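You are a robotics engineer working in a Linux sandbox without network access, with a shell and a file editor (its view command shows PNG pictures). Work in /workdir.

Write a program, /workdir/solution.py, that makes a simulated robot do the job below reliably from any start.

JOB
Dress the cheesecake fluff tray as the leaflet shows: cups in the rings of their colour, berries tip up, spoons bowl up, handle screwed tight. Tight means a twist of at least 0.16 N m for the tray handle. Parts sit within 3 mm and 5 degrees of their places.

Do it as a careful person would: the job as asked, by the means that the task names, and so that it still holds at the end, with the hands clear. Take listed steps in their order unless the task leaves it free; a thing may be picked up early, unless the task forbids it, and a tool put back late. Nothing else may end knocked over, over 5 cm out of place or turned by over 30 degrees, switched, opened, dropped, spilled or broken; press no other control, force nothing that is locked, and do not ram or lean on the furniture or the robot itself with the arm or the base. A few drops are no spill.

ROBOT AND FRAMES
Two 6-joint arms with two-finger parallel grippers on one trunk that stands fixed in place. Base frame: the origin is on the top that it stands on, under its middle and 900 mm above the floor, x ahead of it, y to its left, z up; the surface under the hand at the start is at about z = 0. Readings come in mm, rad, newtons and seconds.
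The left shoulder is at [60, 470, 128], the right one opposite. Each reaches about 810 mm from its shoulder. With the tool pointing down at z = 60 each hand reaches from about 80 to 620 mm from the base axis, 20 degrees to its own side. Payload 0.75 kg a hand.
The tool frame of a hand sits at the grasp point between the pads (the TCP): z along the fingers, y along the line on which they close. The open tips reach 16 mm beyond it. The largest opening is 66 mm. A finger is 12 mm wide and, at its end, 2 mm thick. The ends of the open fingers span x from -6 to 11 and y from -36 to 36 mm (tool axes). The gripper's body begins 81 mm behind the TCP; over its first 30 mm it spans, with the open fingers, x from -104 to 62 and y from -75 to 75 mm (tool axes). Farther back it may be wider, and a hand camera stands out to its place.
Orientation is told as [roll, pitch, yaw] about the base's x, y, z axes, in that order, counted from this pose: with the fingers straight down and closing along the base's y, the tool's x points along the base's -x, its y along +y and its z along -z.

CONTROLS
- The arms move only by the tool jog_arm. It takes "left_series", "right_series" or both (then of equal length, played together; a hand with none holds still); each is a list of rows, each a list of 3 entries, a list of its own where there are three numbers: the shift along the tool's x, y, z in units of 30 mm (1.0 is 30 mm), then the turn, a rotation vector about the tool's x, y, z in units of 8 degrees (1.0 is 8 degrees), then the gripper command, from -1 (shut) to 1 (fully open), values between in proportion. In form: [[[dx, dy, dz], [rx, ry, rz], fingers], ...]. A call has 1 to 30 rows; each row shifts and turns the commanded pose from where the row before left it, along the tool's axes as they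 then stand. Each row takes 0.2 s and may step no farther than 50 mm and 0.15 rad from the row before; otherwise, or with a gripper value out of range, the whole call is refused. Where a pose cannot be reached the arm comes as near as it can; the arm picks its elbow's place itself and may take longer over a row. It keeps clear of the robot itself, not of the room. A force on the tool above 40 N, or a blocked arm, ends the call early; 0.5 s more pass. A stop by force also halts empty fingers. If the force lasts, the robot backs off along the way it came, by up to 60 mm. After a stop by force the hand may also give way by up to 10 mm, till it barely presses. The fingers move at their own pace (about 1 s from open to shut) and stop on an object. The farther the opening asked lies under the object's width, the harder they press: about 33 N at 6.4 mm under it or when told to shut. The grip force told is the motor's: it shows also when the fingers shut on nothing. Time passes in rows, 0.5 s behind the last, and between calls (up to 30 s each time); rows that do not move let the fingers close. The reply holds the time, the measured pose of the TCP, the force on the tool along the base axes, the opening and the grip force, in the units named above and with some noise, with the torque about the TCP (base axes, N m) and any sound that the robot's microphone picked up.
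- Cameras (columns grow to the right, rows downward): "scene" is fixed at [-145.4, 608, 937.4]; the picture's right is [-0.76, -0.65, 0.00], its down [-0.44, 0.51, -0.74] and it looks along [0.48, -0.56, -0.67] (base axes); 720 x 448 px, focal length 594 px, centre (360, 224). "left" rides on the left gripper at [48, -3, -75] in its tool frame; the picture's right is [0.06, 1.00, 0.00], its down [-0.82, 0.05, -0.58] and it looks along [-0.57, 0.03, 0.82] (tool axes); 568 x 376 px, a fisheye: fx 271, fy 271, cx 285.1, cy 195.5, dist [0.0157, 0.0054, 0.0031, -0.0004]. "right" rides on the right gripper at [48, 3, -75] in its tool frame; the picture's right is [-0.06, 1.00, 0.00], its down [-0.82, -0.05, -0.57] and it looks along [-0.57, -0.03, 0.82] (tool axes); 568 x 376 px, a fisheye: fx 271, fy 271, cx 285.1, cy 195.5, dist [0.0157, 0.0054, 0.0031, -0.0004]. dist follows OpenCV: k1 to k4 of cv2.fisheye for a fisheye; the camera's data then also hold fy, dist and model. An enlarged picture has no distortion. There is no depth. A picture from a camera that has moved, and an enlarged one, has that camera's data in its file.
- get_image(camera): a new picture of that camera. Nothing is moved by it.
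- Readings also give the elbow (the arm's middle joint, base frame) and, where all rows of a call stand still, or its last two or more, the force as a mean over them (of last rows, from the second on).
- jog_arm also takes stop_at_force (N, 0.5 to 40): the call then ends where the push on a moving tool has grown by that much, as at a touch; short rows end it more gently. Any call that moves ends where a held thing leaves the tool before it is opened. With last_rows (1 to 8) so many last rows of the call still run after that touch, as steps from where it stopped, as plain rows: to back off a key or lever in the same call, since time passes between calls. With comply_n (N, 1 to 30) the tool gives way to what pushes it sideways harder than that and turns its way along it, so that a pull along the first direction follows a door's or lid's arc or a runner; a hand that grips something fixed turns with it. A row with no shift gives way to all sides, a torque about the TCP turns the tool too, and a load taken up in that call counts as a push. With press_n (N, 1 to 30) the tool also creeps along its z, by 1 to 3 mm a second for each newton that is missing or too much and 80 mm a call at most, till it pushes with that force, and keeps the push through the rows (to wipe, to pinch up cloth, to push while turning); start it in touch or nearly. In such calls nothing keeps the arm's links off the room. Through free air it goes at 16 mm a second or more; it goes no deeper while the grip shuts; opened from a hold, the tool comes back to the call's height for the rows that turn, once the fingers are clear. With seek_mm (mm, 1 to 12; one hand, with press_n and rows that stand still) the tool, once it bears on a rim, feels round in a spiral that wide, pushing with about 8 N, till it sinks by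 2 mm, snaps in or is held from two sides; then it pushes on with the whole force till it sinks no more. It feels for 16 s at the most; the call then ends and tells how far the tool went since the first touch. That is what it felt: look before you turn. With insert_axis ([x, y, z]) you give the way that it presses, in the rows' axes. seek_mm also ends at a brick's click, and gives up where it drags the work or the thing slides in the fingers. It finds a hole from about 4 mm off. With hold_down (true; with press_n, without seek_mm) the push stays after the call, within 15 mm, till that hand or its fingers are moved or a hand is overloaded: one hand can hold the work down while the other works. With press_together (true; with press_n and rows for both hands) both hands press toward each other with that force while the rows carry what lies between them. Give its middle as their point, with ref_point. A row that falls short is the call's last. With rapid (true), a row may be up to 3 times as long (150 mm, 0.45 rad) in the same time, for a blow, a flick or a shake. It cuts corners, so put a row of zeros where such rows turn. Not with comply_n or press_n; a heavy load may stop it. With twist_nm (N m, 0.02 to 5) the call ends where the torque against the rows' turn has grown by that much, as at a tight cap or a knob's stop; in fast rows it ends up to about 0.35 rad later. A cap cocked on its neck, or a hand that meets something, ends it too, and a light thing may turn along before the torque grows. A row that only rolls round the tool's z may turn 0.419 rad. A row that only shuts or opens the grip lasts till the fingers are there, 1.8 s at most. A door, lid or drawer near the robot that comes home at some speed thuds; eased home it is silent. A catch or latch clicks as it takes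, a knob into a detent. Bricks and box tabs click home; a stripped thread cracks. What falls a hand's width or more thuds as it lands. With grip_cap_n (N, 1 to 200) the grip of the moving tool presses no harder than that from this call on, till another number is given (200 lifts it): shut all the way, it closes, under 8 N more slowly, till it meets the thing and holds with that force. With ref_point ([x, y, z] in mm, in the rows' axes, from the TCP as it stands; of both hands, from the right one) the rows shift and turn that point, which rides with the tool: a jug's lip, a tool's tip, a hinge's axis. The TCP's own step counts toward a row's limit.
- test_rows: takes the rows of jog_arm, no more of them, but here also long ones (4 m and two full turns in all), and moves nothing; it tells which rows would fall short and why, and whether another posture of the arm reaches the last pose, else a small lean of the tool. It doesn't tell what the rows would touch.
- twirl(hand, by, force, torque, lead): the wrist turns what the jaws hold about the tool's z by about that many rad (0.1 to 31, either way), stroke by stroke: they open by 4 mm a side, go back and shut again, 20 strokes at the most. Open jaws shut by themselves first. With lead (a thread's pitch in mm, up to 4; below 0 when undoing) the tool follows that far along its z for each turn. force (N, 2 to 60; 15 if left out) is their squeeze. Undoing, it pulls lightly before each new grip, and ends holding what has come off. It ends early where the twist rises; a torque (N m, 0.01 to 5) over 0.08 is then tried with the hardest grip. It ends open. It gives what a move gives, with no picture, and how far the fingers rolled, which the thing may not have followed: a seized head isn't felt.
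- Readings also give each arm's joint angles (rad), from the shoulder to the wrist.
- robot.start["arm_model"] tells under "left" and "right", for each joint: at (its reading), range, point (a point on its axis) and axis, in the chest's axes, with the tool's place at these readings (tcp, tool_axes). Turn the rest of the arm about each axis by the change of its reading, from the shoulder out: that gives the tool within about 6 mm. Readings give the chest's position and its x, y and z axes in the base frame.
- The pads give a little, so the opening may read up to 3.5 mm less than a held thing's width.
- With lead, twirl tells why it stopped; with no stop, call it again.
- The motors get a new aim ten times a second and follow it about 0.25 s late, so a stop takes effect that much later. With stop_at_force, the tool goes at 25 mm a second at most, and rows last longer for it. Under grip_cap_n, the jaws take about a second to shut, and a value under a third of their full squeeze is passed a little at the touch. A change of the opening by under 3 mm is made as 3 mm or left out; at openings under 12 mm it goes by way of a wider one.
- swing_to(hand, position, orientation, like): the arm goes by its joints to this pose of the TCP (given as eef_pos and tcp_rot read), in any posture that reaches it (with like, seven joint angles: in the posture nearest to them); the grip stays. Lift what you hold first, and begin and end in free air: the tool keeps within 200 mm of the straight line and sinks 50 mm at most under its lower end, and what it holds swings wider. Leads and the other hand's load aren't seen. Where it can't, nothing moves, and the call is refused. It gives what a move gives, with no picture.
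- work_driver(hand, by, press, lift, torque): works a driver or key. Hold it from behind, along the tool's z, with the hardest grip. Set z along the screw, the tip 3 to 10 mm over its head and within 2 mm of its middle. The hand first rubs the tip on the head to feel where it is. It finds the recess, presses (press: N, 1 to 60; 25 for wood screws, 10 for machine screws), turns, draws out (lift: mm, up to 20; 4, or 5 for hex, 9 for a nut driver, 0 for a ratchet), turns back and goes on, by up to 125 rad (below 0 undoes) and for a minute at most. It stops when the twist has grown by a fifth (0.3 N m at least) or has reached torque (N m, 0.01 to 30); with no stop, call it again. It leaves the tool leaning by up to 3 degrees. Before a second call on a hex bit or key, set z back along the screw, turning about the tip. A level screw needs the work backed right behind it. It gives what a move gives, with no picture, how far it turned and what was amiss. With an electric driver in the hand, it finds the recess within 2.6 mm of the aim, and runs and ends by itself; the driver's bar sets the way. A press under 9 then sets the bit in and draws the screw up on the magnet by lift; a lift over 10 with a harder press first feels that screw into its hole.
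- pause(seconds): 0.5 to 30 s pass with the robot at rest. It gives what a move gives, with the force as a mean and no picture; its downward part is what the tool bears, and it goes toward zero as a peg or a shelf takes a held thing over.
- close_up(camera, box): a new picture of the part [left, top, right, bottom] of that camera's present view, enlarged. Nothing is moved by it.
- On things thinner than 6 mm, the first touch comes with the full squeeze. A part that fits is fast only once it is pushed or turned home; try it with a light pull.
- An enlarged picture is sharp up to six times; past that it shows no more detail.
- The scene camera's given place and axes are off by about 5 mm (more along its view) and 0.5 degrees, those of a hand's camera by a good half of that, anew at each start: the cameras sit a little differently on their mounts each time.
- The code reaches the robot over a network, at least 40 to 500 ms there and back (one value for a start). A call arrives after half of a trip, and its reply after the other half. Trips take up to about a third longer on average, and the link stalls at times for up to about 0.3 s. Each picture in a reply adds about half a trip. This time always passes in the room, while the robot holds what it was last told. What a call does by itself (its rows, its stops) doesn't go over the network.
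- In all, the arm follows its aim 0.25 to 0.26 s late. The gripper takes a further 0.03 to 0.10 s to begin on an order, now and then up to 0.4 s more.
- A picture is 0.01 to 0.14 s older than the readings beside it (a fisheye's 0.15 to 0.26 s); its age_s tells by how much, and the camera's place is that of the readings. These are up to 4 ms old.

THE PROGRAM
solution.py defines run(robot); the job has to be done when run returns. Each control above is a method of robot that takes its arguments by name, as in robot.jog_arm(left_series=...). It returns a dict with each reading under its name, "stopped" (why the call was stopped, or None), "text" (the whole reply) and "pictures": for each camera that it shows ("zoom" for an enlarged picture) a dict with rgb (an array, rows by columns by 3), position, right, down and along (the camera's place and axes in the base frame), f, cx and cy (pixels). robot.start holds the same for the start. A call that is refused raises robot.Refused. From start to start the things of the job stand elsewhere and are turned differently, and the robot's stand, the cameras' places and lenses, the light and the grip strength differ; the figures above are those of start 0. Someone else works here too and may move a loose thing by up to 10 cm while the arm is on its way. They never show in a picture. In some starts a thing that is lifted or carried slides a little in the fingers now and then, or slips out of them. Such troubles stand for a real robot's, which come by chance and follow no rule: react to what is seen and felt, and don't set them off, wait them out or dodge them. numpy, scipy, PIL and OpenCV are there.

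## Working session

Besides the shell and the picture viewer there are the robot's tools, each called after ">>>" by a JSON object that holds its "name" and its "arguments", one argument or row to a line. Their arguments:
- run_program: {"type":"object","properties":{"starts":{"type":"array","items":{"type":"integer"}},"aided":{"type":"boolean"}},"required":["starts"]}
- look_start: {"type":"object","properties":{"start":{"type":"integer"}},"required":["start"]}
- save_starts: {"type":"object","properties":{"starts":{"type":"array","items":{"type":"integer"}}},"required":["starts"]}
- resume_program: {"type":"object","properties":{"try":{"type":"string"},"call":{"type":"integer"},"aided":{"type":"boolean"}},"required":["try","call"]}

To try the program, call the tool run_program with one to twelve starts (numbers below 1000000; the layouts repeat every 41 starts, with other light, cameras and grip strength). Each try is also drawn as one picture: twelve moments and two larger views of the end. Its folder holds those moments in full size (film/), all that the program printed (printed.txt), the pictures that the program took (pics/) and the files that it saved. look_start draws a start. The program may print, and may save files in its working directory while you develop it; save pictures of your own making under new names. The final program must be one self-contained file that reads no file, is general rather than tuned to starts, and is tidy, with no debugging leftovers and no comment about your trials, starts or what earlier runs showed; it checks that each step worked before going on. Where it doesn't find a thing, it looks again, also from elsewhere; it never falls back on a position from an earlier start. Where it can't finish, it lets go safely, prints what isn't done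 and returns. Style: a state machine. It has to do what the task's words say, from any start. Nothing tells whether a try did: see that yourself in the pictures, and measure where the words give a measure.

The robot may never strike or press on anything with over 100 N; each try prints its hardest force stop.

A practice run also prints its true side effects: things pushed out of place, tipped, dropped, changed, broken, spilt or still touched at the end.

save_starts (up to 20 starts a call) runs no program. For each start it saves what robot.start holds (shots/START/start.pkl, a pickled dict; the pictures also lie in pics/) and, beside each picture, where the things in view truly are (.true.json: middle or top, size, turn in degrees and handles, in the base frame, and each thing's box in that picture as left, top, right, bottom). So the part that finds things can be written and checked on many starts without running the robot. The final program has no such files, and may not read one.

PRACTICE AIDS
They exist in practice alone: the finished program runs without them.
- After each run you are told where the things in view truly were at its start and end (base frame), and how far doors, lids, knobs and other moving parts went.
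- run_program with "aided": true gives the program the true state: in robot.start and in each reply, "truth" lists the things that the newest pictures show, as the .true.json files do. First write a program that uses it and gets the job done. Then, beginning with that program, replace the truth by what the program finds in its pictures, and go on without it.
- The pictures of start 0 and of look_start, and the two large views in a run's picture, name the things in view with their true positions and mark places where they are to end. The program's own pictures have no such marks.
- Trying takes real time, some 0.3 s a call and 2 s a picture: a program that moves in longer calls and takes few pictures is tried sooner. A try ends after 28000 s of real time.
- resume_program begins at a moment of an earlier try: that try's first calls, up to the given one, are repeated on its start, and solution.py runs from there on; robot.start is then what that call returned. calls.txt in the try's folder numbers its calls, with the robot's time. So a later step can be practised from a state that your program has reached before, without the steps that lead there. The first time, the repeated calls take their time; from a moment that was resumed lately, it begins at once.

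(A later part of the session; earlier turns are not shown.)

```bash
cd /workdir && cat src/40_tray.py src/45_shapes.py
```

```text
# ---------------------------------------------------------------- the tray and the fingers in a picture

BOARD = 64.0                # height of the board that everything stands on
DECK = BOARD + 18.0         # the tray's upper face
TRAY_RADIUS, RING_RADIUS = 120.0, 29.0
WELLS = 80.0 * around(6)    # tray frame: origin on the deck, x through a vanilla ring
SLEEVES = 104.0 * around(12)[1::2]


def tray_outline():
    """Points of the rings' outer edges and of the deck's rim, with the way to the blue side."""
    spokes, rim = around(48), around(144)
    points = np.vstack([well + RING_RADIUS * spokes for well in WELLS] + [TRAY_RADIUS * rim])
    return points, np.vstack([spokes] * 6 + [-rim]), np.arange(len(points)) >= 6 * len(spokes)


def spot_tray(view):
    """The tray's rough pose from a plan view of the picture, or None."""
    cell, half = 3.0, 150
    ticks = np.arange(-half, half + 1) * cell
    middle = view.hit(view.centre, DECK)
    middle = view.eye + unit(middle - view.eye) * [1, 1, 0] * min(np.linalg.norm(middle - view.eye), 1500) * 0.8
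    grid = np.stack(np.meshgrid(ticks + middle[0], ticks + middle[1], [DECK], indexing="ij"), -1)[:, :, 0]
    pixels = view.project(grid)
    plan = view.colours(pixels)
    lit = view.contains(pixels) & (plan.mean(-1) > 55)
    blue = lit & (warmth(plan) < -0.06) & (warmth(plan) > -0.75)
    evidence = (blue * 1.0 - (lit & (warmth(plan) > 0))).astype(np.float32)
    offsets = np.stack(np.meshgrid(ticks[half - 45:half + 46], ticks[half - 45:half + 46], indexing="ij"), -1)
    best = (0.0, None)
    for angle in np.radians(np.arange(0, 60, 5)):
        wells = WELLS @ rot(UP * angle).T
        ring = np.linalg.norm(offsets[:, :, None] - wells[:, :2], axis=-1).min(-1) < RING_RADIUS
        pattern = np.where(ring, -1.2, np.where(np.linalg.norm(offsets, axis=-1) < TRAY_RADIUS, 1.0, -0.4))
        match = cv2.matchTemplate(evidence, pattern.astype(np.float32), cv2.TM_CCORR) / np.abs(pattern).sum()
        i, j = np.unravel_index(match.argmax(), match.shape)
        if match[i, j] > best[0]:
            best = (match[i, j], frame(grid[i + 45, j + 45], rot(UP * angle)))
    return best[1] if best[0] > 0.33 else None


def fit_tray(view, pose):
    """Fits the tray's edges in a picture. Gives its pose, the information on that and the share found."""
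    points, blue_side, is_rim = tray_outline()
    for reach in (12, 8, 4, 2, 2):
        world, outward = apply(pose, points), blue_side @ pose[:3, :3].T
        lines = Profiles(view, world, np.cross(outward, UP), outward, reach)
        pixels, strength, warm, blue = lines.best(-lines.slope(warmth(lines.rgb)))
        expected = lines.in_view & ~(is_rim & (np.sum((world - view.eye) * outward, 1) > 0))
        found = (expected & (strength > 0.12) & (warmth(blue) < warmth(warm) - 0.15) & (warmth(blue) < 0.03)
                 & (blue.mean(1) > 45) & (warm.mean(1) > 40))
        if found.sum() < 20:
            return pose, np.zeros((6, 6)), 0.0
        pose, misfit, information = align(view, pose, world[found], pixels[found], lines.normal[found],
                                          max(0.5, reach / 5), [15, 15, 15, 0.1, 0.1, 0.1])
    return pose, information, np.sum(np.abs(misfit) < 0.8) / expected.sum()


def finger_outline(opening):
    """The edges of the fingertips that the hand's camera sees: points, tangents and outward ways, tool frame."""
    parts = []
    for side in (-1, 1):
        y = side * opening / 2
        for corner, tangent, outward, steps in (
                ([-0.83, y, 15.3], [-0.363, side * 0.102, -1], [0, -side, 0], np.linspace(2, 30, 24)),
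                ([-0.83, y, 15.3], [1, 0, 0], [0, -side, 0], np.linspace(2, 8, 6)),
                ([9.23, y + side * 1.65, 15.3], [0.19, side * 0.467, -1], [1, 0, 0.3], np.linspace(2, 22, 24))):
            parts += [(np.array(corner) + step * np.array(tangent), tangent, outward) for step in steps]
    return [np.array(column, float) for column in zip(*parts)]


def fit_fingers(views, mount):
    """The camera's pose on the tool and the information on it, from pictures with the fingers open."""
    points, tangents, outward = finger_outline(views[0].opening)
    blend = copy(views[0])
    blend.pose, blend.rgb = mount, np.mean([view.rgb for view in views], 0)
    hand = frame(mount[:3, 3])
    local = points - mount[:3, 3]
    for reach in (18, 8, 3, 2):
        world = apply(hand, local)
        lines = Profiles(blend, world, tangents, outward, reach)
        pixels, strength, _, _ = lines.best(lines.slope(np.log(lines.rgb.mean(-1) + 25)))
        found = strength > 0.1
        hand, misfit, information = align(blend, hand, world[found], pixels[found], lines.normal[found],
                                          max(0.5, reach / 5), [4, 4, 4, 0.007, 0.007, 0.007])
    if np.sum(np.abs(misfit) < 0.8) < 0.7 * len(points):
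        return None
    return frame(mount[:3, 3]) @ invert(hand) @ mount, loosen(information, 0.15, 0.002)


def loosen(information, shift, turn):
    """The information left when an error of this size is added to a pose."""
    extra = np.diag([shift] * 3 + [turn] * 3) ** 2
    return np.linalg.solve(np.eye(6) + information @ extra, information)


def sighting(view, tray, seen, information):
    """Where the camera stood, given that the tray stands at one pose and was seen at another."""
    correction = tray @ invert(seen)
    camera = correction @ view.pose
    to_tray = np.kron(np.eye(2), correction[:3, :3].T) @ lever(tray[:3, 3] - camera[:3, 3])
    return view.angles, camera, to_tray.T @ loosen(information, 0.12, 0.0007) @ to_tray


# ---------------------------------------------------------------- things and their outlines

class Shape:
    """A solid lofted about z from (radius, height) levels, with its foot at the origin.

    rings are circles (radius, height) that show as lines, and glass is a clear shape round it.
    With thickness, the half thickness along x at each level, the sections are flat bars.
    """

    def __init__(self, levels, rings=(), thickness=None, glass=None, red=False, facets=36):
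        radii, heights = np.array(levels, float).T
        run = np.r_[0, np.cumsum(np.hypot(np.diff(radii), np.diff(heights)))]
        marks = np.unique(np.concatenate([np.linspace(a, b, int((b - a) / 3) + 2) for a, b in zip(run, run[1:])]))
        self.radii, self.heights = np.interp(marks, run, radii), np.interp(marks, run, heights)
        self.radius, self.height, self.red, self.flat = radii.max(), heights.max(), red, thickness is not None
        self.glass, self.roughness = glass, 0.9 if red else 0.25
        if self.flat:
            widths = np.c_[np.interp(marks, run, thickness), self.radii, 0 * marks]
            sections = widths[:, None] * [[1, 1, 0], [-1, 1, 0], [-1, -1, 0], [1, -1, 0]]
        else:
            sections = self.radii[:, None, None] * around(facets)
        self.mesh = sections + self.heights[:, None, None] * UP
        beside = np.roll(self.mesh, -1, 1)
        normals = unit(np.cross(beside[:-1] - self.mesh[1:], beside[1:] - self.mesh[:-1]))
        caps = np.broadcast_to(UP, normals[:1].shape)
        self.normals = np.concatenate([-caps, normals, caps])
        self.rings = np.reshape([radius * around(facets) + height * UP for radius, height in rings], (-1, facets, 3))

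    def edges(self, eye):
        """Middles, spans and outward ways of the edges that show from an eye in the shape's frame."""
        mesh, normals = self.mesh, self.normals
        front = np.sum(normals * (eye - np.concatenate([mesh[:1], mesh])), -1) > 0
        level = front[:-1] != front[1:]
        upright = (front != np.roll(front, 1, 1))[1:-1]
        starts = np.vstack([mesh[level], mesh[:-1][upright], self.rings.reshape(-1, 3)])
        ends = np.vstack([np.roll(mesh, -1, 1)[level], mesh[1:][upright], np.roll(self.rings, -1, 1).reshape(-1, 3)])
        outward = np.vstack([(normals[:-1] + normals[1:])[level], (normals + np.roll(normals, 1, 1))[1:-1][upright],
                             self.rings.reshape(-1, 3) * [1, 1, 0]])
        own = (starts + ends) / 2, ends - starts, unit(outward)
        return [np.vstack(pair) for pair in zip(own, self.glass.edges(eye))] if self.glass else own

    def hides(self, eye, points, slack):
        """Which points lie behind the solid, grown by slack; all in the shape's frame."""
        way = points - eye
        nearest = -(way[:, :2] @ eye[:2]) / (np.sum(way[:, :2] ** 2, 1) + 1e-9)
        shares = np.c_[nearest, (self.heights - eye[2]) / (way[:, 2:] + 1e-9)]
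        probes = eye + shares[..., None] * way[:, None]
        radius = np.interp(probes[..., 2], self.heights, self.radii)
        inside = (np.hypot(probes[..., 0], probes[..., 1]) < radius + slack) & (shares > 0)
        inside &= (probes[..., 2] > self.heights[0] - 0.01) & (probes[..., 2] < self.height + 0.01)
        return np.any(inside & ((1 - shares) * np.linalg.norm(way, axis=1)[:, None] > 1.0), 1)


CUP = Shape([(20.2, 0), (20.2, 14), (22.6, 19), (24.7, 26), (25.8, 32), (26.3, 38), (26.3, 62.5), (22.5, 66.6)],
            [(26.6, 62.5)], glass=Shape([(24.5, 18), (27.2, 27), (28.2, 36), (28.2, 62)]))
BERRY = Shape([(8, 0), (11.8, 3), (13.5, 9), (13.2, 15), (11.5, 21.5), (7.7, 27), (3.5, 31), (0.8, 32.3)], red=True)
SPOON = Shape([(3.9, 0), (3.5, 28), (2.5, 73), (6, 76), (9, 81.5), (10, 88), (9, 94.5), (6, 100), (2.2, 102.6)],
              thickness=[1.25, 1.25, 1.25, 0.9, 0.7, 0.7, 0.7, 0.7, 0.6])
HANDLE = Shape([(9, 0), (9, 12), (5, 19), (5, 111), (10, 112), (14, 118), (15, 132), (12, 142)],
               [(9, 12), (12, 142)])
TUBE = Shape([(9, 0), (9, 26)], [(8.8, 26), (5.6, 26), (4.5, 25)], facets=24)
SLEEVE = Shape([(7.9, 0), (7.9, 28)], [(7.9, 28), (6.5, 28), (4.6, 26.5)], facets=24)
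RING = Shape([(29, -0.1), (29, 0)], [(22.6, 0)], facets=48)
PLATE = Shape([(120, -10), (120, 0)], [(120, 0)], facets=144)
STUD = Shape([(11.1, 0), (11.1, 3.5), (4, 3.6), (4, 16)], [(11.1, 3.5)], facets=24)


def behind_fingers(view, points):
    """Which points the fingers of the hand that took the picture hide."""
    planes = np.array([[0, 0, 1, 16.5], [-1, 0, 0.4, 8.5], [1, 0, 0.26, 14.7],
                       [0, -1, -0.1, -0.8], [0, 1, 0.48, 10.5], [0, 0, -1, 70]])
    hidden = np.zeros(len(points), bool)
    for side in (-1, 1):
        local = apply(invert(view.hand), np.vstack([view.eye, points])) * [1, side, 1] - [0, view.opening / 2, 0]
        beyond = local @ planes[:, :3].T - planes[:, 3]
        at_eye, at_point = beyond[0], beyond[1:]
        share = at_eye / (at_eye - at_point + 1e-9)
        enter = np.where(at_eye > 0, np.where(at_point > 0, 2, share), 0).max(1)
        hidden |= enter < np.where(at_point > 0, share, 1).min(1)
    return hidden


def redness(rgb):
    return np.log((rgb[..., 0] + 8) / (rgb[..., 1] + 8))


def red_mask(view):
    """How surely each pixel shows a berry; its seeds are filled in."""
    mask = np.clip((redness(cv2.GaussianBlur(view.rgb, (0, 0), 0.6)) - 0.35) / 0.6, 0, 1)
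    size = 2 * int(view.focal / 100) + 1
    return cv2.morphologyEx(mask, cv2.MORPH_CLOSE, cv2.getStructuringElement(cv2.MORPH_ELLIPSE, (size, size)))


def gradients(image):
    return cv2.Sobel(image, cv2.CV_32F, 1, 0) / 8, cv2.Sobel(image, cv2.CV_32F, 0, 1) / 8


def edge_field(view, red, blur=0):
    """The sharp edges of a picture as vectors at twice their angle; with red, the outward ways of red patches."""
    if (red, blur) not in view.fields:
        if blur:
            field = cv2.GaussianBlur(edge_field(view, red), (0, 0), blur) * np.hypot(1, blur)
        elif red:
            field = -4 * np.stack(gradients(cv2.GaussianBlur(red_mask(view), (0, 0), 1.0)), -1)
        else:
            mix = np.float32([[0.33, 1.5, 0], [0.34, -1.5, 1.5], [0.33, 0, -1.5]])
            gx, gy = gradients(cv2.GaussianBlur(np.log(view.rgb + 20) @ mix, (0, 0), 0.9))
            power = np.sum(gx ** 2 + gy ** 2, -1)
            around_it = cv2.GaussianBlur(power, (0, 0), 2.5) + 4 * np.percentile(power, 35) + 1e-6
            way = unit(np.stack([np.sum(gx ** 2 - gy ** 2, -1), np.sum(2 * gx * gy, -1)], -1))
            field = way * np.clip(power / around_it - 0.7, 0, 1.5)[..., None]
        view.fields[red, blur] = field.astype(np.float32)
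    return view.fields[red, blur]


class Outline:
    """The edges that parts (shape, pose) should show in a picture, and how they move with a twist about origin."""

    def __init__(self, view, parts, origin, others=()):
        self.view, self.red = view, parts[0][0].red
        pieces = []
        for shape, pose in parts:
            points, spans, outward = shape.edges(apply(invert(pose), view.eye))
            pieces.append((apply(pose, points), spans @ pose[:3, :3].T, outward @ pose[:3, :3].T))
        points, spans, outward = (np.vstack(column) for column in zip(*pieces))
        pixels = view.project(points)
        spans = view.project(points + spans / 2) - view.project(points - spans / 2)
        lengths = np.linalg.norm(spans, axis=1)
        keep = view.contains(pixels)
        for shape, pose in parts:
            if not shape.flat:
                keep &= ~shape.hides(*(apply(invert(pose), p) for p in (view.eye, points)), -0.6)
        whole = np.sum(lengths[keep | ~view.contains(pixels)])
        keep &= ~behind_fingers(view, points)
        for shape, pose in others:
            if keep.any() and in_the_way(view.eye, points[keep], pose[:3, 3] + pose[:3, 2] * shape.height / 2,
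                                         np.hypot(shape.radius, shape.height / 2)):
                keep &= ~shape.hides(*(apply(invert(pose), p) for p in (view.eye, points)), 0.5)
        self.points, self.pixels, self.lengths = points[keep], pixels[keep], lengths[keep]
        self.shown = self.lengths.sum() / (whole + 1e-9)
        shifts = np.stack([view.project(self.points + 0.1 * axis) - self.pixels for axis in np.eye(3)], -1) * 10
        self.motion = np.concatenate([shifts, np.cross((self.points - origin)[:, None], shifts)], -1)
        normals = unit(spans[keep, ::-1] * [1, -1])
        self.normals = normals * np.sign(np.einsum("nk,nkj,nj->n", normals, shifts, outward[keep]) + 1e-9)[:, None]
        x, y = self.normals.T
        self.probes = self.normals if self.red else np.c_[x ** 2 - y ** 2, 2 * x * y]
        self.across = np.einsum("nk,nkj->nj", self.normals, self.motion)

    def response(self, pixels, blur=0):
        """How well the picture's edges agree with each edge of the outline, put at these pixels."""
        field = self.view.colours(pixels, edge_field(self.view, self.red, blur))
        return np.einsum("...nk,nk->...n", field, self.probes) * self.view.contains(pixels, 1)

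    def nearest_edges(self, reach):
        """For each edge, how far off along its normal the picture shows one, and how strongly."""
        offsets = np.arange(-2 * reach - 1.5, 2 * reach + 1.6, 0.5)
        response = np.maximum(self.response(self.pixels + offsets[:, None, None] * self.normals), 0)
        peak = np.clip((response * np.exp(-0.5 * (offsets / reach) ** 2)[:, None]).argmax(0), 3, len(offsets) - 4)
        window = peak + np.arange(-3, 4)[:, None]
        near = np.take_along_axis(response, window, 0) ** 2
        return np.sum(near * offsets[window], 0) / (near.sum(0) + 1e-9), np.minimum(np.sqrt(near.max(0)) / 0.5, 1)


def in_the_way(eye, points, centre, radius):
    way = points - eye
    share = np.clip(way @ (centre - eye) / np.sum(way ** 2, 1), 0, 1)
    return np.linalg.norm(eye + share[:, None] * way - centre, axis=1).min() < radius


def covariance(shift, turn, axes=np.eye(3)):
    """The covariance of a twist with these standard deviations along and about the given axes."""
    basis = np.kron(np.eye(2), axes) * np.r_[np.broadcast_to(shift, 3), np.broadcast_to(turn, 3)]
    return basis @ basis.T + 1e-10 * np.eye(6)


class Fit:
    """Where a picture shows rigid parts (shape, pose) that are expected, with some doubt, to stand about pose.

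    Holds the pose found, the information on it, the share of the outline that is in view
    (shown) and the share of that which the picture bears out (score).
    """

    TRIALS = 2500

    def __init__(self, view, parts, pose, doubt, others=()):
        self.view, self.expected, self.others = view, pose, others
        self.parts = [(shape, invert(pose) @ place) for shape, place in parts]
        self.stiffness = np.linalg.inv(doubt)
        self.pose, self.information, self.score, self.shown = pose, np.zeros((6, 6)), 0.0, 0.0
        roughness = view.scale(pose[:3, 3]) * parts[0][0].roughness
        self.grain, self.play = max(1.0, roughness), roughness if parts[0][0].red else 0.1
        outline = self.outline()
        if len(outline.points) >= 12:
            self.pose = nudge(pose, self._search(outline, doubt))
            self._refine()

    def outline(self):
        return Outline(self.view, [(shape, self.pose @ place) for shape, place in self.parts],
                       self.pose[:3, 3], self.others)

    def _search(self, outline, doubt):
        """The best of many twists, tried ever closer round the best so far on an ever sharper picture."""
        random = np.random.default_rng(0)
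        weights = outline.lengths / outline.lengths.sum()
        effect = (outline.across.T * weights) @ outline.across
        blur = int(np.clip(np.sqrt(np.trace(effect @ doubt)) / 4, 1, 8))
        twists, scatter = np.zeros((1, 6)), 1.6 * doubt
        for blur in np.maximum([blur, (blur + 1) // 2, (blur + 3) // 4, 1], int(self.grain / 2)).tolist():
            steps = random.normal(size=(self.TRIALS, 6)) @ np.linalg.cholesky(scatter).T
            twists = np.vstack([twists, twists[np.arange(self.TRIALS) % len(twists)] + steps])
            moved = (twists @ outline.motion.reshape(-1, 6).T).reshape(len(twists), -1, 2) + outline.pixels
            merit = np.minimum(outline.response(moved, blur), 1.0) @ weights
            merit = merit - 0.006 * np.sum(twists @ self.stiffness * twists, 1)
            twists = twists[np.argsort(-merit)[:40]]
            scatter = np.linalg.inv(4 * self.stiffness + effect / (0.7 * blur) ** 2)
        return twists[0]

    def _refine(self):
        """Least squares on the nearest edges, allowing the outline to be a little wider or more oval than modelled."""
        stiffness = np.diag(np.r_[np.zeros(6), np.full(3, self.play ** -2)])
        stiffness[:6, :6] = self.stiffness
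        for reach in np.array([2.5, 2.0, 1.5, 1.5]) * self.grain:
            outline = self.outline()
            if len(outline.points) < 12:
                self.score = 0.0
                return
            offsets, strength = outline.nearest_edges(reach)
            weights = strength * np.minimum(outline.lengths / 12, 1)
            x, y = outline.normals.T
            effect = np.c_[outline.across, np.ones(len(x)), x ** 2 - y ** 2, 2 * x * y]
            change, drift = np.zeros(9), np.r_[difference(self.pose, self.expected), np.zeros(3)]
            for _ in range(5):
                misfit = offsets - effect @ change
                weighted = effect.T * weights / (0.6 * self.grain ** 2 + misfit ** 2)
                normal = weighted @ effect + stiffness
                change = np.linalg.solve(normal, weighted @ offsets - stiffness @ drift)
            self.pose = nudge(self.pose, change[:6])
            self.information = np.linalg.inv(np.linalg.inv(normal)[:6, :6]) - self.stiffness
            borne_out = strength * np.exp(-0.5 * (misfit / (1.2 * self.grain)) ** 2)
            self.score, self.shown = float(borne_out @ outline.lengths / outline.lengths.sum()), outline.shown


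def observe(views, parts, pose, doubt, others=(), camera=(1.3, 0.006)):
    """Weighs what several pictures show of the parts. Gives their pose, the doubt left and the mean score.

    camera tells how far each picture's pose may be off, in mm and rad.
    """
    camera_doubt = covariance(*camera)
    parts = [(shape, invert(pose) @ place) for shape, place in parts]
    borne_out = shown = 0.0
    for view in views:
        fit = Fit(view, [(shape, pose @ place) for shape, place in parts], pose, doubt + camera_doubt, others)
        borne_out, shown = borne_out + fit.score * fit.shown, shown + fit.shown
        if fit.score > 0.3 and fit.shown > 0.3:
            pose = nudge(pose, doubt @ np.linalg.solve(doubt + camera_doubt, difference(fit.pose, pose)))
            doubt = np.linalg.inv(np.linalg.inv(doubt) + loosen(fit.information, *camera))
    return pose, doubt, borne_out / max(shown, 0.6)


def scan(views, shapes, pose, reach, others=(), count=12):
    """Slides shapes level, up to reach each way from pose. Gives (merit, pose) where they suit the pictures best."""
    step, tile = 2.5, 12
    tiles = np.ceil(2 * np.asarray(reach) / (step * tile)).astype(int) * [1, 1]
    cells = (np.stack(np.meshgrid(*map(np.arange, tiles * tile), indexing="ij"), -1) - (tiles * tile - 1) / 2) * step
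    merit = np.zeros(cells.shape[:2])
    for i, j in np.ndindex(*tiles):
        block = np.s_[i * tile:(i + 1) * tile, j * tile:(j + 1) * tile]
        middle = cells[block].mean((0, 1))
        place, shown = shifted(pose, np.r_[middle, 0]), 0.0
        for view in views:
            if not view.contains(view.project(apply(place, UP * shapes[0].height / 2)), -15):
                continue
            outline = Outline(view, [(shape, place) for shape in shapes], place[:3, 3], others)
            if outline.shown > 0.25:
                moved = outline.pixels + np.einsum("nkj,abj->abnk", outline.motion[..., :2], cells[block] - middle)
                blur = max(1, round(view.scale(place[:3, 3]) * step / 2.5))
                response = np.clip(outline.response(moved, blur), -0.5, 1.0)
                merit[block] += outline.shown * response @ outline.lengths / outline.lengths.sum()
                shown += outline.shown
        merit[block] /= shown + 0.3
    peaks = np.argwhere(merit == cv2.dilate(merit, np.ones((7, 7))))
    peaks = sorted(map(tuple, peaks), key=lambda peak: -merit[peak])[:count]
    return [(merit[peak], shifted(pose, np.r_[cells[peak], 0])) for peak in peaks]
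```

```bash
cd /workdir && cat src/50_room.py src/60_parts.py
```

```text
# ---------------------------------------------------------------- keeping clear

BACK_WALL, SIDE_WALL = 545.0, 640.0    # the room left to the arms: ahead of the robot and to either side
WAY_MARGIN = 11.0                      # clearance kept on the way, mm
IDLE_HAND = np.array([[0, 0, -20, 55], [0, 0, -90, 90], [-90, 0, -114, 45], [0, 0, -170, 55]], float)


def hand_spheres(opening):
    """Spheres (x, y, z, radius) that cover the gripper, tool frame."""
    spheres = []
    for depth in (0, 5, 11, 18, 26, 35, 45, 55, 66, 78):
        xs = np.linspace(-0.8 - 0.4 * min(depth, 68), 9.2 + 0.26 * min(depth, 68), 2 + depth // 15)
        ys = opening / 2 + np.linspace(0.1 * depth, 1.7 + 0.48 * depth, 2 + depth // 25)
        spheres += [(x, side * y, 15.3 - depth, 0.3) for x in xs for y in ys for side in (-1, 1)]
    spheres += [(x, y, -82, 11) for x in (-10, 10) for y in range(-68, 69, 17)]
    spheres += [(50, 0, -84, 14), (32, 0, -92, 14), (0, 0, -125, 42), (0, 0, -160, 42), (0, 0, -200, 42)]
    spheres += [(x, 0, -114, 32) for x in (-45, -75, -102)]
    return np.array(spheres, float)


def arm_spheres(chain, angles):
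    """Spheres that cover the arm from above its shoulder to its wrist."""
    joints = chain.real(angles)[2]
    shares = np.linspace(0, 1, 8)[:, None]
    centres = np.vstack([joints[1] + (0.5 + shares / 2) * (joints[2] - joints[1]),
                         joints[2] + shares * (joints[4] - joints[2])])
    return np.c_[centres, np.full(len(centres), 42.0)]


def carried(pose, spheres):
    return np.c_[apply(pose, spheres[:, :3]), spheres[:, 3]]


def hand_at(point, azimuth, tilt):
    """The tool pose that has the fingertips at a point."""
    rotation = hand_rotation(azimuth, tilt)
    return frame(point - rotation @ PINCH, rotation)


def between(start, goal, stride):
    change = difference(goal, start)
    steps = int(max(np.linalg.norm(change[:3]), 150 * np.linalg.norm(change[3:])) / stride) + 1
    return [nudge(start, change * share) for share in np.linspace(0, 1, steps + 1)]


def overlap(discs, spheres, gap):
    """Which discs (x, y, radius) come within a gap of the box that holds the spheres in plan."""
    low, high = (spheres[:, :2] - spheres[:, 3:]).min(0), (spheres[:, :2] + spheres[:, 3:]).max(0)
    return np.all((discs[:, :2] + discs[:, 2:] + gap > low) & (discs[:, :2] - discs[:, 2:] - gap < high), 1)


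class Room:
    """What an arm has to keep clear of: a floor, the walls, upright posts (x, y, radius, top) and spheres."""

    def __init__(self, floor, posts=(), spheres=()):
        self.floor = floor
        self.posts = np.reshape(posts, (-1, 4)).astype(float)
        self.spheres = np.reshape(spheres, (-1, 4)).astype(float)

    def clearance(self, spheres):
        """The least gap between these spheres and the room, up to a little over the margin."""
        centres, radii = spheres[:, :3], spheres[:, 3]
        x, y, z = centres.T
        gap = min(WAY_MARGIN + 2, (z - radii).min() - self.floor, SIDE_WALL - (np.abs(y) + radii).max(),
                  BACK_WALL + (0.25 * (z - BOARD) - x - radii).min())
        low = z - radii < self.posts[:, 3].max(initial=0) + gap
        if low.any():
            x, y, z, radius = spheres[low].T[..., None]
            near = (self.posts[:, 3] + gap > (z - radius).min()) & overlap(self.posts[:, :3], spheres[low], gap)
            px, py, girth, top = self.posts[near].T
            beside, above = np.hypot(x - px, y - py) - girth, z - top
            apart = np.where((beside > 0) & (above > 0), np.hypot(beside, above), np.maximum(beside, above))
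            gap = (apart - radius).min(initial=gap)
        near = self.spheres[overlap(self.spheres[:, [0, 1, 3]], spheres, gap)]
        return float((cdist(centres, near[:, :3]) - radii[:, None] - near[:, 3]).min(initial=gap))

    def along(self, poses, spheres):
        """The least clearance of spheres that ride with the tool through these poses."""
        return min(self.clearance(carried(pose, spheres)) for pose in poses)

    def admits(self, arm, path):
        """Whether there is a path of joint angles and the arm's links are clear all along it."""
        return path is not None and all(self.clearance(arm_spheres(arm.chain, angles)) > 0 for angles in path)

    def route(self, arm, goal, spheres):
        """Poses by which the hand, with these spheres, gets from where it is to the goal; None if there are none."""
        start = arm.pose
        ends = [(pose[:3, 3], self.along([pose], spheres) - 1.0) for pose in (start, goal)]
        if ends[1][1] < -1 or not self.admits(arm, arm.reach(goal)):
            return None

        def clear(pose):
            need = min([WAY_MARGIN] + [gap + 0.15 * np.linalg.norm(pose[:3, 3] - end) for end, gap in ends])
            return self.along([pose], spheres) >= need

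        def passable(*poses):
            return all(clear(step) for stride in (45.0, 10.0)
                       for a, b in zip(poses, poses[1:]) for step in between(a, b, stride))

        def gates(end):
            """Poses above an end, some drawn in toward the shoulder or pushed out, that lead straight to it."""
            inward = unit((arm.chain.shoulder - end[:3, 3]) * [1, 1, 0])
            poses = [shifted(end, rise * UP + back * inward)
                     for rise in (0, 12, 25, 40, 55, 70, 90, 115, 145, 180) for back in (0, 30, 70, -40)]
            return [end] + [pose for pose in poses[1:] if arm.chain.strain(pose) < 0.995 and passable(end, pose)]

        def ways():
            yield [start, goal]
            sideways = np.cross(UP, unit((goal - start)[:3, 3] * [1, 1, 0]))
            options = []
            for first, last, detour in product(gates(start), gates(goal), (0, 50, -50, 120, -120)):
                legs = np.linalg.norm(np.diff([pose[:3, 3] for pose in (start, first, last, goal)], axis=0), axis=1)
                options.append((legs @ [1.5, 1, 1.5] + 1.5 * abs(detour), first, detour, last))
            for _, first, detour, last in sorted(options, key=lambda option: option[0]):
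                middle = shifted(nudge(first, difference(last, first) / 2), detour * sideways)
                yield [first] + [middle] * (detour != 0) + [last]

        for way in islice((way for way in ways() if passable(*way)), 150):
            poses = [pose for pose in way if pose is not start and pose is not goal] + [goal]
            if self.admits(arm, arm.trace(poses)):
                return poses
        return None

    def postures(self, arm, choices, opening, way_in):
        """Of (penalty, tool pose, ...) choices, those that the arm can take by their way in, the best first."""
        spheres, rated = hand_spheres(opening), []
        for choice in choices:
            penalty, pose = choice[:2]
            askew = abs(wrap(bearing(facing(pose)) - bearing(pose[:3, 3] - arm.chain.shoulder)))
            if askew < 1.9 and self.along([pose], spheres) > 2:
                way = way_in(pose)
                gap = self.along([step for a, b in zip(way, way[1:]) for step in between(a, b, 13.0)], spheres)
                strain = max(0.0, max(arm.chain.strain(step) for step in way) - 0.94)
                if gap > 2:
                    rated.append((min(gap, 9) - 100 * strain - 1.5 * askew - penalty, way, choice))
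        for _, way, choice in sorted(rated, key=lambda entry: -entry[0]):
            if self.admits(arm, arm.reach(*way)):
                yield choice


def vantage(arm, point, azimuth, slant, distance):
    """The tool pose whose camera sees a point, clear of the fingers, from this far and this slant off the vertical."""
    rotation = hand_rotation(azimuth, slant - np.radians(12))
    way = heading(azimuth) * np.sin(slant) - UP * np.cos(slant)
    return frame(point - distance * way - rotation @ arm.chain.mount[:3, 3], rotation)


# ---------------------------------------------------------------- the parts and their places

FLAVOURS = {"vanilla": (0.04, 0.14), "strawberry": (0.38, -0.04), "cocoa": (0.36, 0.28)}   # log R/G, log G/B


def tint(views, points):
    """The middling hue that pictures show at these points, as log R/G and log G/B."""
    colours = [np.full((1, 3), 255.0)]
    for view in views:
        pixels = view.project(points)
        colours.append(view.colours(pixels)[view.contains(pixels) & ~behind_fingers(view, points)])
    colours = np.vstack(colours)
    peak = colours.max(1)
    colours = colours[np.argsort(peak)[:max(8, np.sum(peak < 250))]] + 8
    return np.median(np.log(colours[:, :2] / colours[:, 1:]), 0)


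def flavours(tints):
    """The flavour of each of up to six tints, two of each at the most."""
    names = [name for name in FLAVOURS for _ in range(2)]
    cost = [[np.sum((hue - FLAVOURS[name]) ** 2) for name in names] for hue in tints]
    return [names[column] for column in linear_sum_assignment(np.reshape(cost, (-1, 6)))[1]]


class Part:
    """A loose thing of the job: where it is believed to be, and how its kind is handled.

    Lengths are in mm. pinch is the height over its foot at which the fingertips take it, and
    tilts are the hand's leans for that in degrees, the best first. hover is how far back and up
    from there the hand waits and looks. The part is aimed from the heights over and low above its
    seat, trued up at the height near and let go at depth. sure is the score of a fit that counts.
    """

    stand = None        # the shape that it comes standing in
    azimuths = np.radians(np.arange(0, 360, 10))
    force = 200
    probe = 1.5         # how far to one side it is tried when it does not go in
    slide = (1.0, 0.6, 4.0), (0.008, 0.025, 0.0)    # how far it may sit off in the fingers: along, across, up

    def __init__(self, arm, pose):
        self.arm, self.pose, self.home = arm, pose, pose
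        self.flavour = self.seat = None
        self.lost, self.searches, self.attempts = False, 0, 0

    @property
    def middle(self):
        return apply(self.pose, UP * self.shape.height / 2)

    @property
    def tipped(self):
        return lean(self.pose) > np.radians(25)

    def spheres(self):
        """Spheres that cover the part and what it may slide by, in its own frame."""
        levels = zip(self.shape.radii[::2], self.shape.heights[::2])
        return np.array([[*(radius * spoke + height * UP), 2.0] for radius, height in [(8, -3), *levels]
                         for spoke in around(4 if radius < 8 else 10)])

    def hover_over(self, tool):
        back, up = self.hover
        return shifted(tool, UP * up - back * facing(tool))

    def way_in(self, tool):
        """The poses by which the open hand comes down to a pose round the part."""
        return [self.hover_over(tool), shifted(tool, UP * 0.7 * self.hover[1]), tool]


class Cup(Part):
    name, count, shape, sure = "cup", 6, CUP, 0.43
    pinch, tilts, opening, release, widths = 47.0, (33, 38, 28, 43), FULL_OPENING, FULL_OPENING, (50, 60)
    hover, lift, over, low, near, depth = (20, 53), 20, 28, 14, 3.5, -1.5
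    tolerance = 4.0


class Spoon(Part):
    name, count, shape, sure = "spoon", 6, SPOON, 0.36
    pinch, tilts, opening, release, widths = 63.0, (48, 53, 43, 57), 30.0, 30.0, (0.3, 9)
    hover, lift, over, low, near, depth = (35, 20), 42, 46, 33, 5.0, -3.0
    stand, azimuths, probe, tolerance = TUBE, np.radians([90, 270]), 2.0, 2.4
    slide = (0.5, 0.6, 4.0), (0.008, 0.008, 0.0)


class Berry(Part):
    name, count, shape, sure = "berry", 6, BERRY, 0.55
    pinch, tilts, opening, release, widths = 14.5, (38, 44, 32, 50), 42.0, 37.0, (20, 34)
    hover, lift, over, low, near, depth = (4, 48), 20, 26, 10, 3.0, 0.0
    force, probe, tolerance = 6.3, 0.0, 2.0
    slide = (0.5, 0.6, 4.0), (0.005, 0.005, 0.0)


class Handle(Part):
    name, count, shape, sure = "handle", 1, HANDLE, 0.45
    pinch, tilts, opening, release, widths = 124.0, (26, 30, 22, 34), 44.0, 42.0, (24, 33)
    hover, lift, over, low, near, depth = (15, 50), 30, 24, 13, 3.0, -1.0
    tolerance = 4.0
    slide = (1.0, 0.6, 4.0), (0.008, 0.012, 0.0)


class Seat:
    """A place on the tray for one part, as the point where its foot goes in the tray's frame."""

    def __init__(self, kind, place, flavour=None, rests_on=None):
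        self.kind, self.place, self.flavour, self.rests_on = kind, place, flavour, rests_on
        self.part, self.blocked = None, 0

    def __str__(self):
        return " ".join(filter(None, [self.flavour, self.kind.name]))


def posts(shape, pose):
    """Upright posts (x, y, radius, top) that hold a shape: one while it stands, a row of them while it lies."""
    points = apply(pose, np.vstack([part.mesh.reshape(-1, 3) for part in (shape, shape.glass) if part]))
    pieces = 1 + int(shape.height * np.sin(lean(pose)) / max(12, shape.radius))
    found = []
    for piece in np.array_split(points[np.argsort(points @ pose[:3, 2])], pieces):
        centre = (piece.min(0) + piece.max(0))[:2] / 2
        found.append([*centre, np.linalg.norm(piece[:, :2] - centre, axis=1).max(), piece[:, 2].max()])
    return found


class Table:
    """What is known of the tray, its seats, the parts and the stands they came in."""

    DISH = 60.5         # height of the hollow in the fluff over a cup's foot
    WELL = 9.0          # depth of a ring's well
    THREAD = 9.0        # height over the deck at which the handle rests before it is screwed down
    BOSS = 3.0          # and after

    def __init__(self, tray):
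        self.tray, self.seats, self.parts, self.stands = tray, [], [], []

    def lay_seats(self, ring_flavours):
        cups = [Seat(Cup, well - UP * self.WELL, flavour) for well, flavour in zip(WELLS, ring_flavours)]
        self.seats = (cups + [Seat(Spoon, sleeve + UP * 0.5) for sleeve in SLEEVES]
                      + [Seat(Berry, cup.place + UP * self.DISH, rests_on=cup) for cup in cups]
                      + [Seat(Handle, UP * self.THREAD)])

    def spot(self, seat):
        return apply(self.tray, seat.place)

    def on_tray(self, point):
        return span(point, self.tray[:3, 3]) < TRAY_RADIUS

    def seated(self, part, seat):
        """The pose that a part should have in a seat; a spoon's blade lies along the line of the vanilla rings."""
        pose = upright(frame(self.spot(seat), part.pose[:3, :3]))
        if not part.shape.flat:
            return pose
        ring = next(self.spot(ring) for ring in self.seats if ring.flavour == "vanilla")
        return spun(pose, wrap(2 * (bearing(ring - self.tray[:3, 3]) - bearing(pose[:3, 1]))) / 2)

    def move_tray(self, tray):
        for part in self.parts:
            if part.seat:
                part.pose = tray @ invert(self.tray) @ part.pose
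        self.tray = tray

    def fittings(self, *without):
        """The tray's own shapes and the cups seated in it."""
        return ([(PLATE, self.tray), (STUD, self.tray)] + [(RING, self.tray @ frame(well)) for well in WELLS]
                + [(SLEEVE, self.tray @ frame(sleeve)) for sleeve in SLEEVES]
                + [(CUP, part.pose) for part in self.parts if part.seat and part.shape is CUP and part not in without])

    def loose(self, *without):
        """All other shapes, but for these parts."""
        return self.stands + [(part.shape, part.pose) for part in self.parts
                              if part not in without and not (part.seat and part.shape is CUP)]

    def solids(self, *without):
        return self.fittings(*without) + self.loose(*without)

    def posts(self, *without):
        return np.vstack([posts(*solid) for solid in self.solids(*without)])

    def sight_tray(self, view, spot, extra=(), reach=110):
        """How the tray lies round a spot as one picture shows it: the move from where it is believed, or None."""
        near, far = [], []
        for shape, pose in self.fittings():
            (near if shape is PLATE or span(pose[:3, 3], spot) < reach else far).append((shape, pose))
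        for spread in (2.0, 7.0):
            fit = Fit(view, near, frame(spot), covariance([spread, spread, 1.5], 0.0025 * spread), far + list(extra))
            if fit.score > 0.38:
                return fit.pose @ frame(-spot)
        return None

    def is_free(self, pose, shape, *without):
        """Whether a shape at this pose stands clear of all that is known."""
        own, others = np.array(posts(shape, pose)), self.posts(*without)
        others = others[others[:, 3] > apply(pose, shape.mesh.reshape(-1, 3))[:, 2].min() + 2]
        return np.all(cdist(own[:, :2], others[:, :2]) > 0.8 * (own[:, 2:3] + others[:, 2]))

    def find_standing(self, kind, views, centre, reach, *without):
        """(score, pose) of what the pictures show of this kind standing on the board, the best first."""
        shapes = [kind.shape] + [kind.stand] * (kind.stand is not None)
        others, found = self.solids(*without), []
        for yaw in np.radians([0, 60, 120] if kind.shape.flat else [0]):
            for _, pose in scan(views, shapes, spun(frame([centre[0], centre[1], BOARD]), yaw), reach, others):
                if self.is_free(pose, kind.shape, *without) and on_wood(views, pose, kind.shape.radius):
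                    doubt = covariance([3, 3, 0.5], [0.003, 0.003, 0.25 * kind.shape.flat])
                    pose, _, score = observe(views, [(shape, pose) for shape in shapes], pose, doubt, others)
                    found.append((score, pose))
        best = []
        for score, pose in sorted(found, key=lambda entry: -entry[0]):
            if all(span(pose[:3, 3], other[:3, 3]) > 1.7 * kind.shape.radius for _, other in best):
                best.append((score, upright(pose)))
        return best


def on_wood(views, pose, radius):
    """Whether the pictures show the board round a foot."""
    points = apply(pose, (radius + 4) * around(24))
    shares = [0.0]
    for view in views:
        pixels = view.project(points)
        rgb = view.colours(pixels)[view.contains(pixels) & ~behind_fingers(view, points)]
        if len(rgb) > 12:
            shares.append(np.mean((rgb.mean(1) > 45) & (warmth(rgb) > 0.25) | (rgb[:, 0] > 245)))
    return max(shares) > 0.65
```

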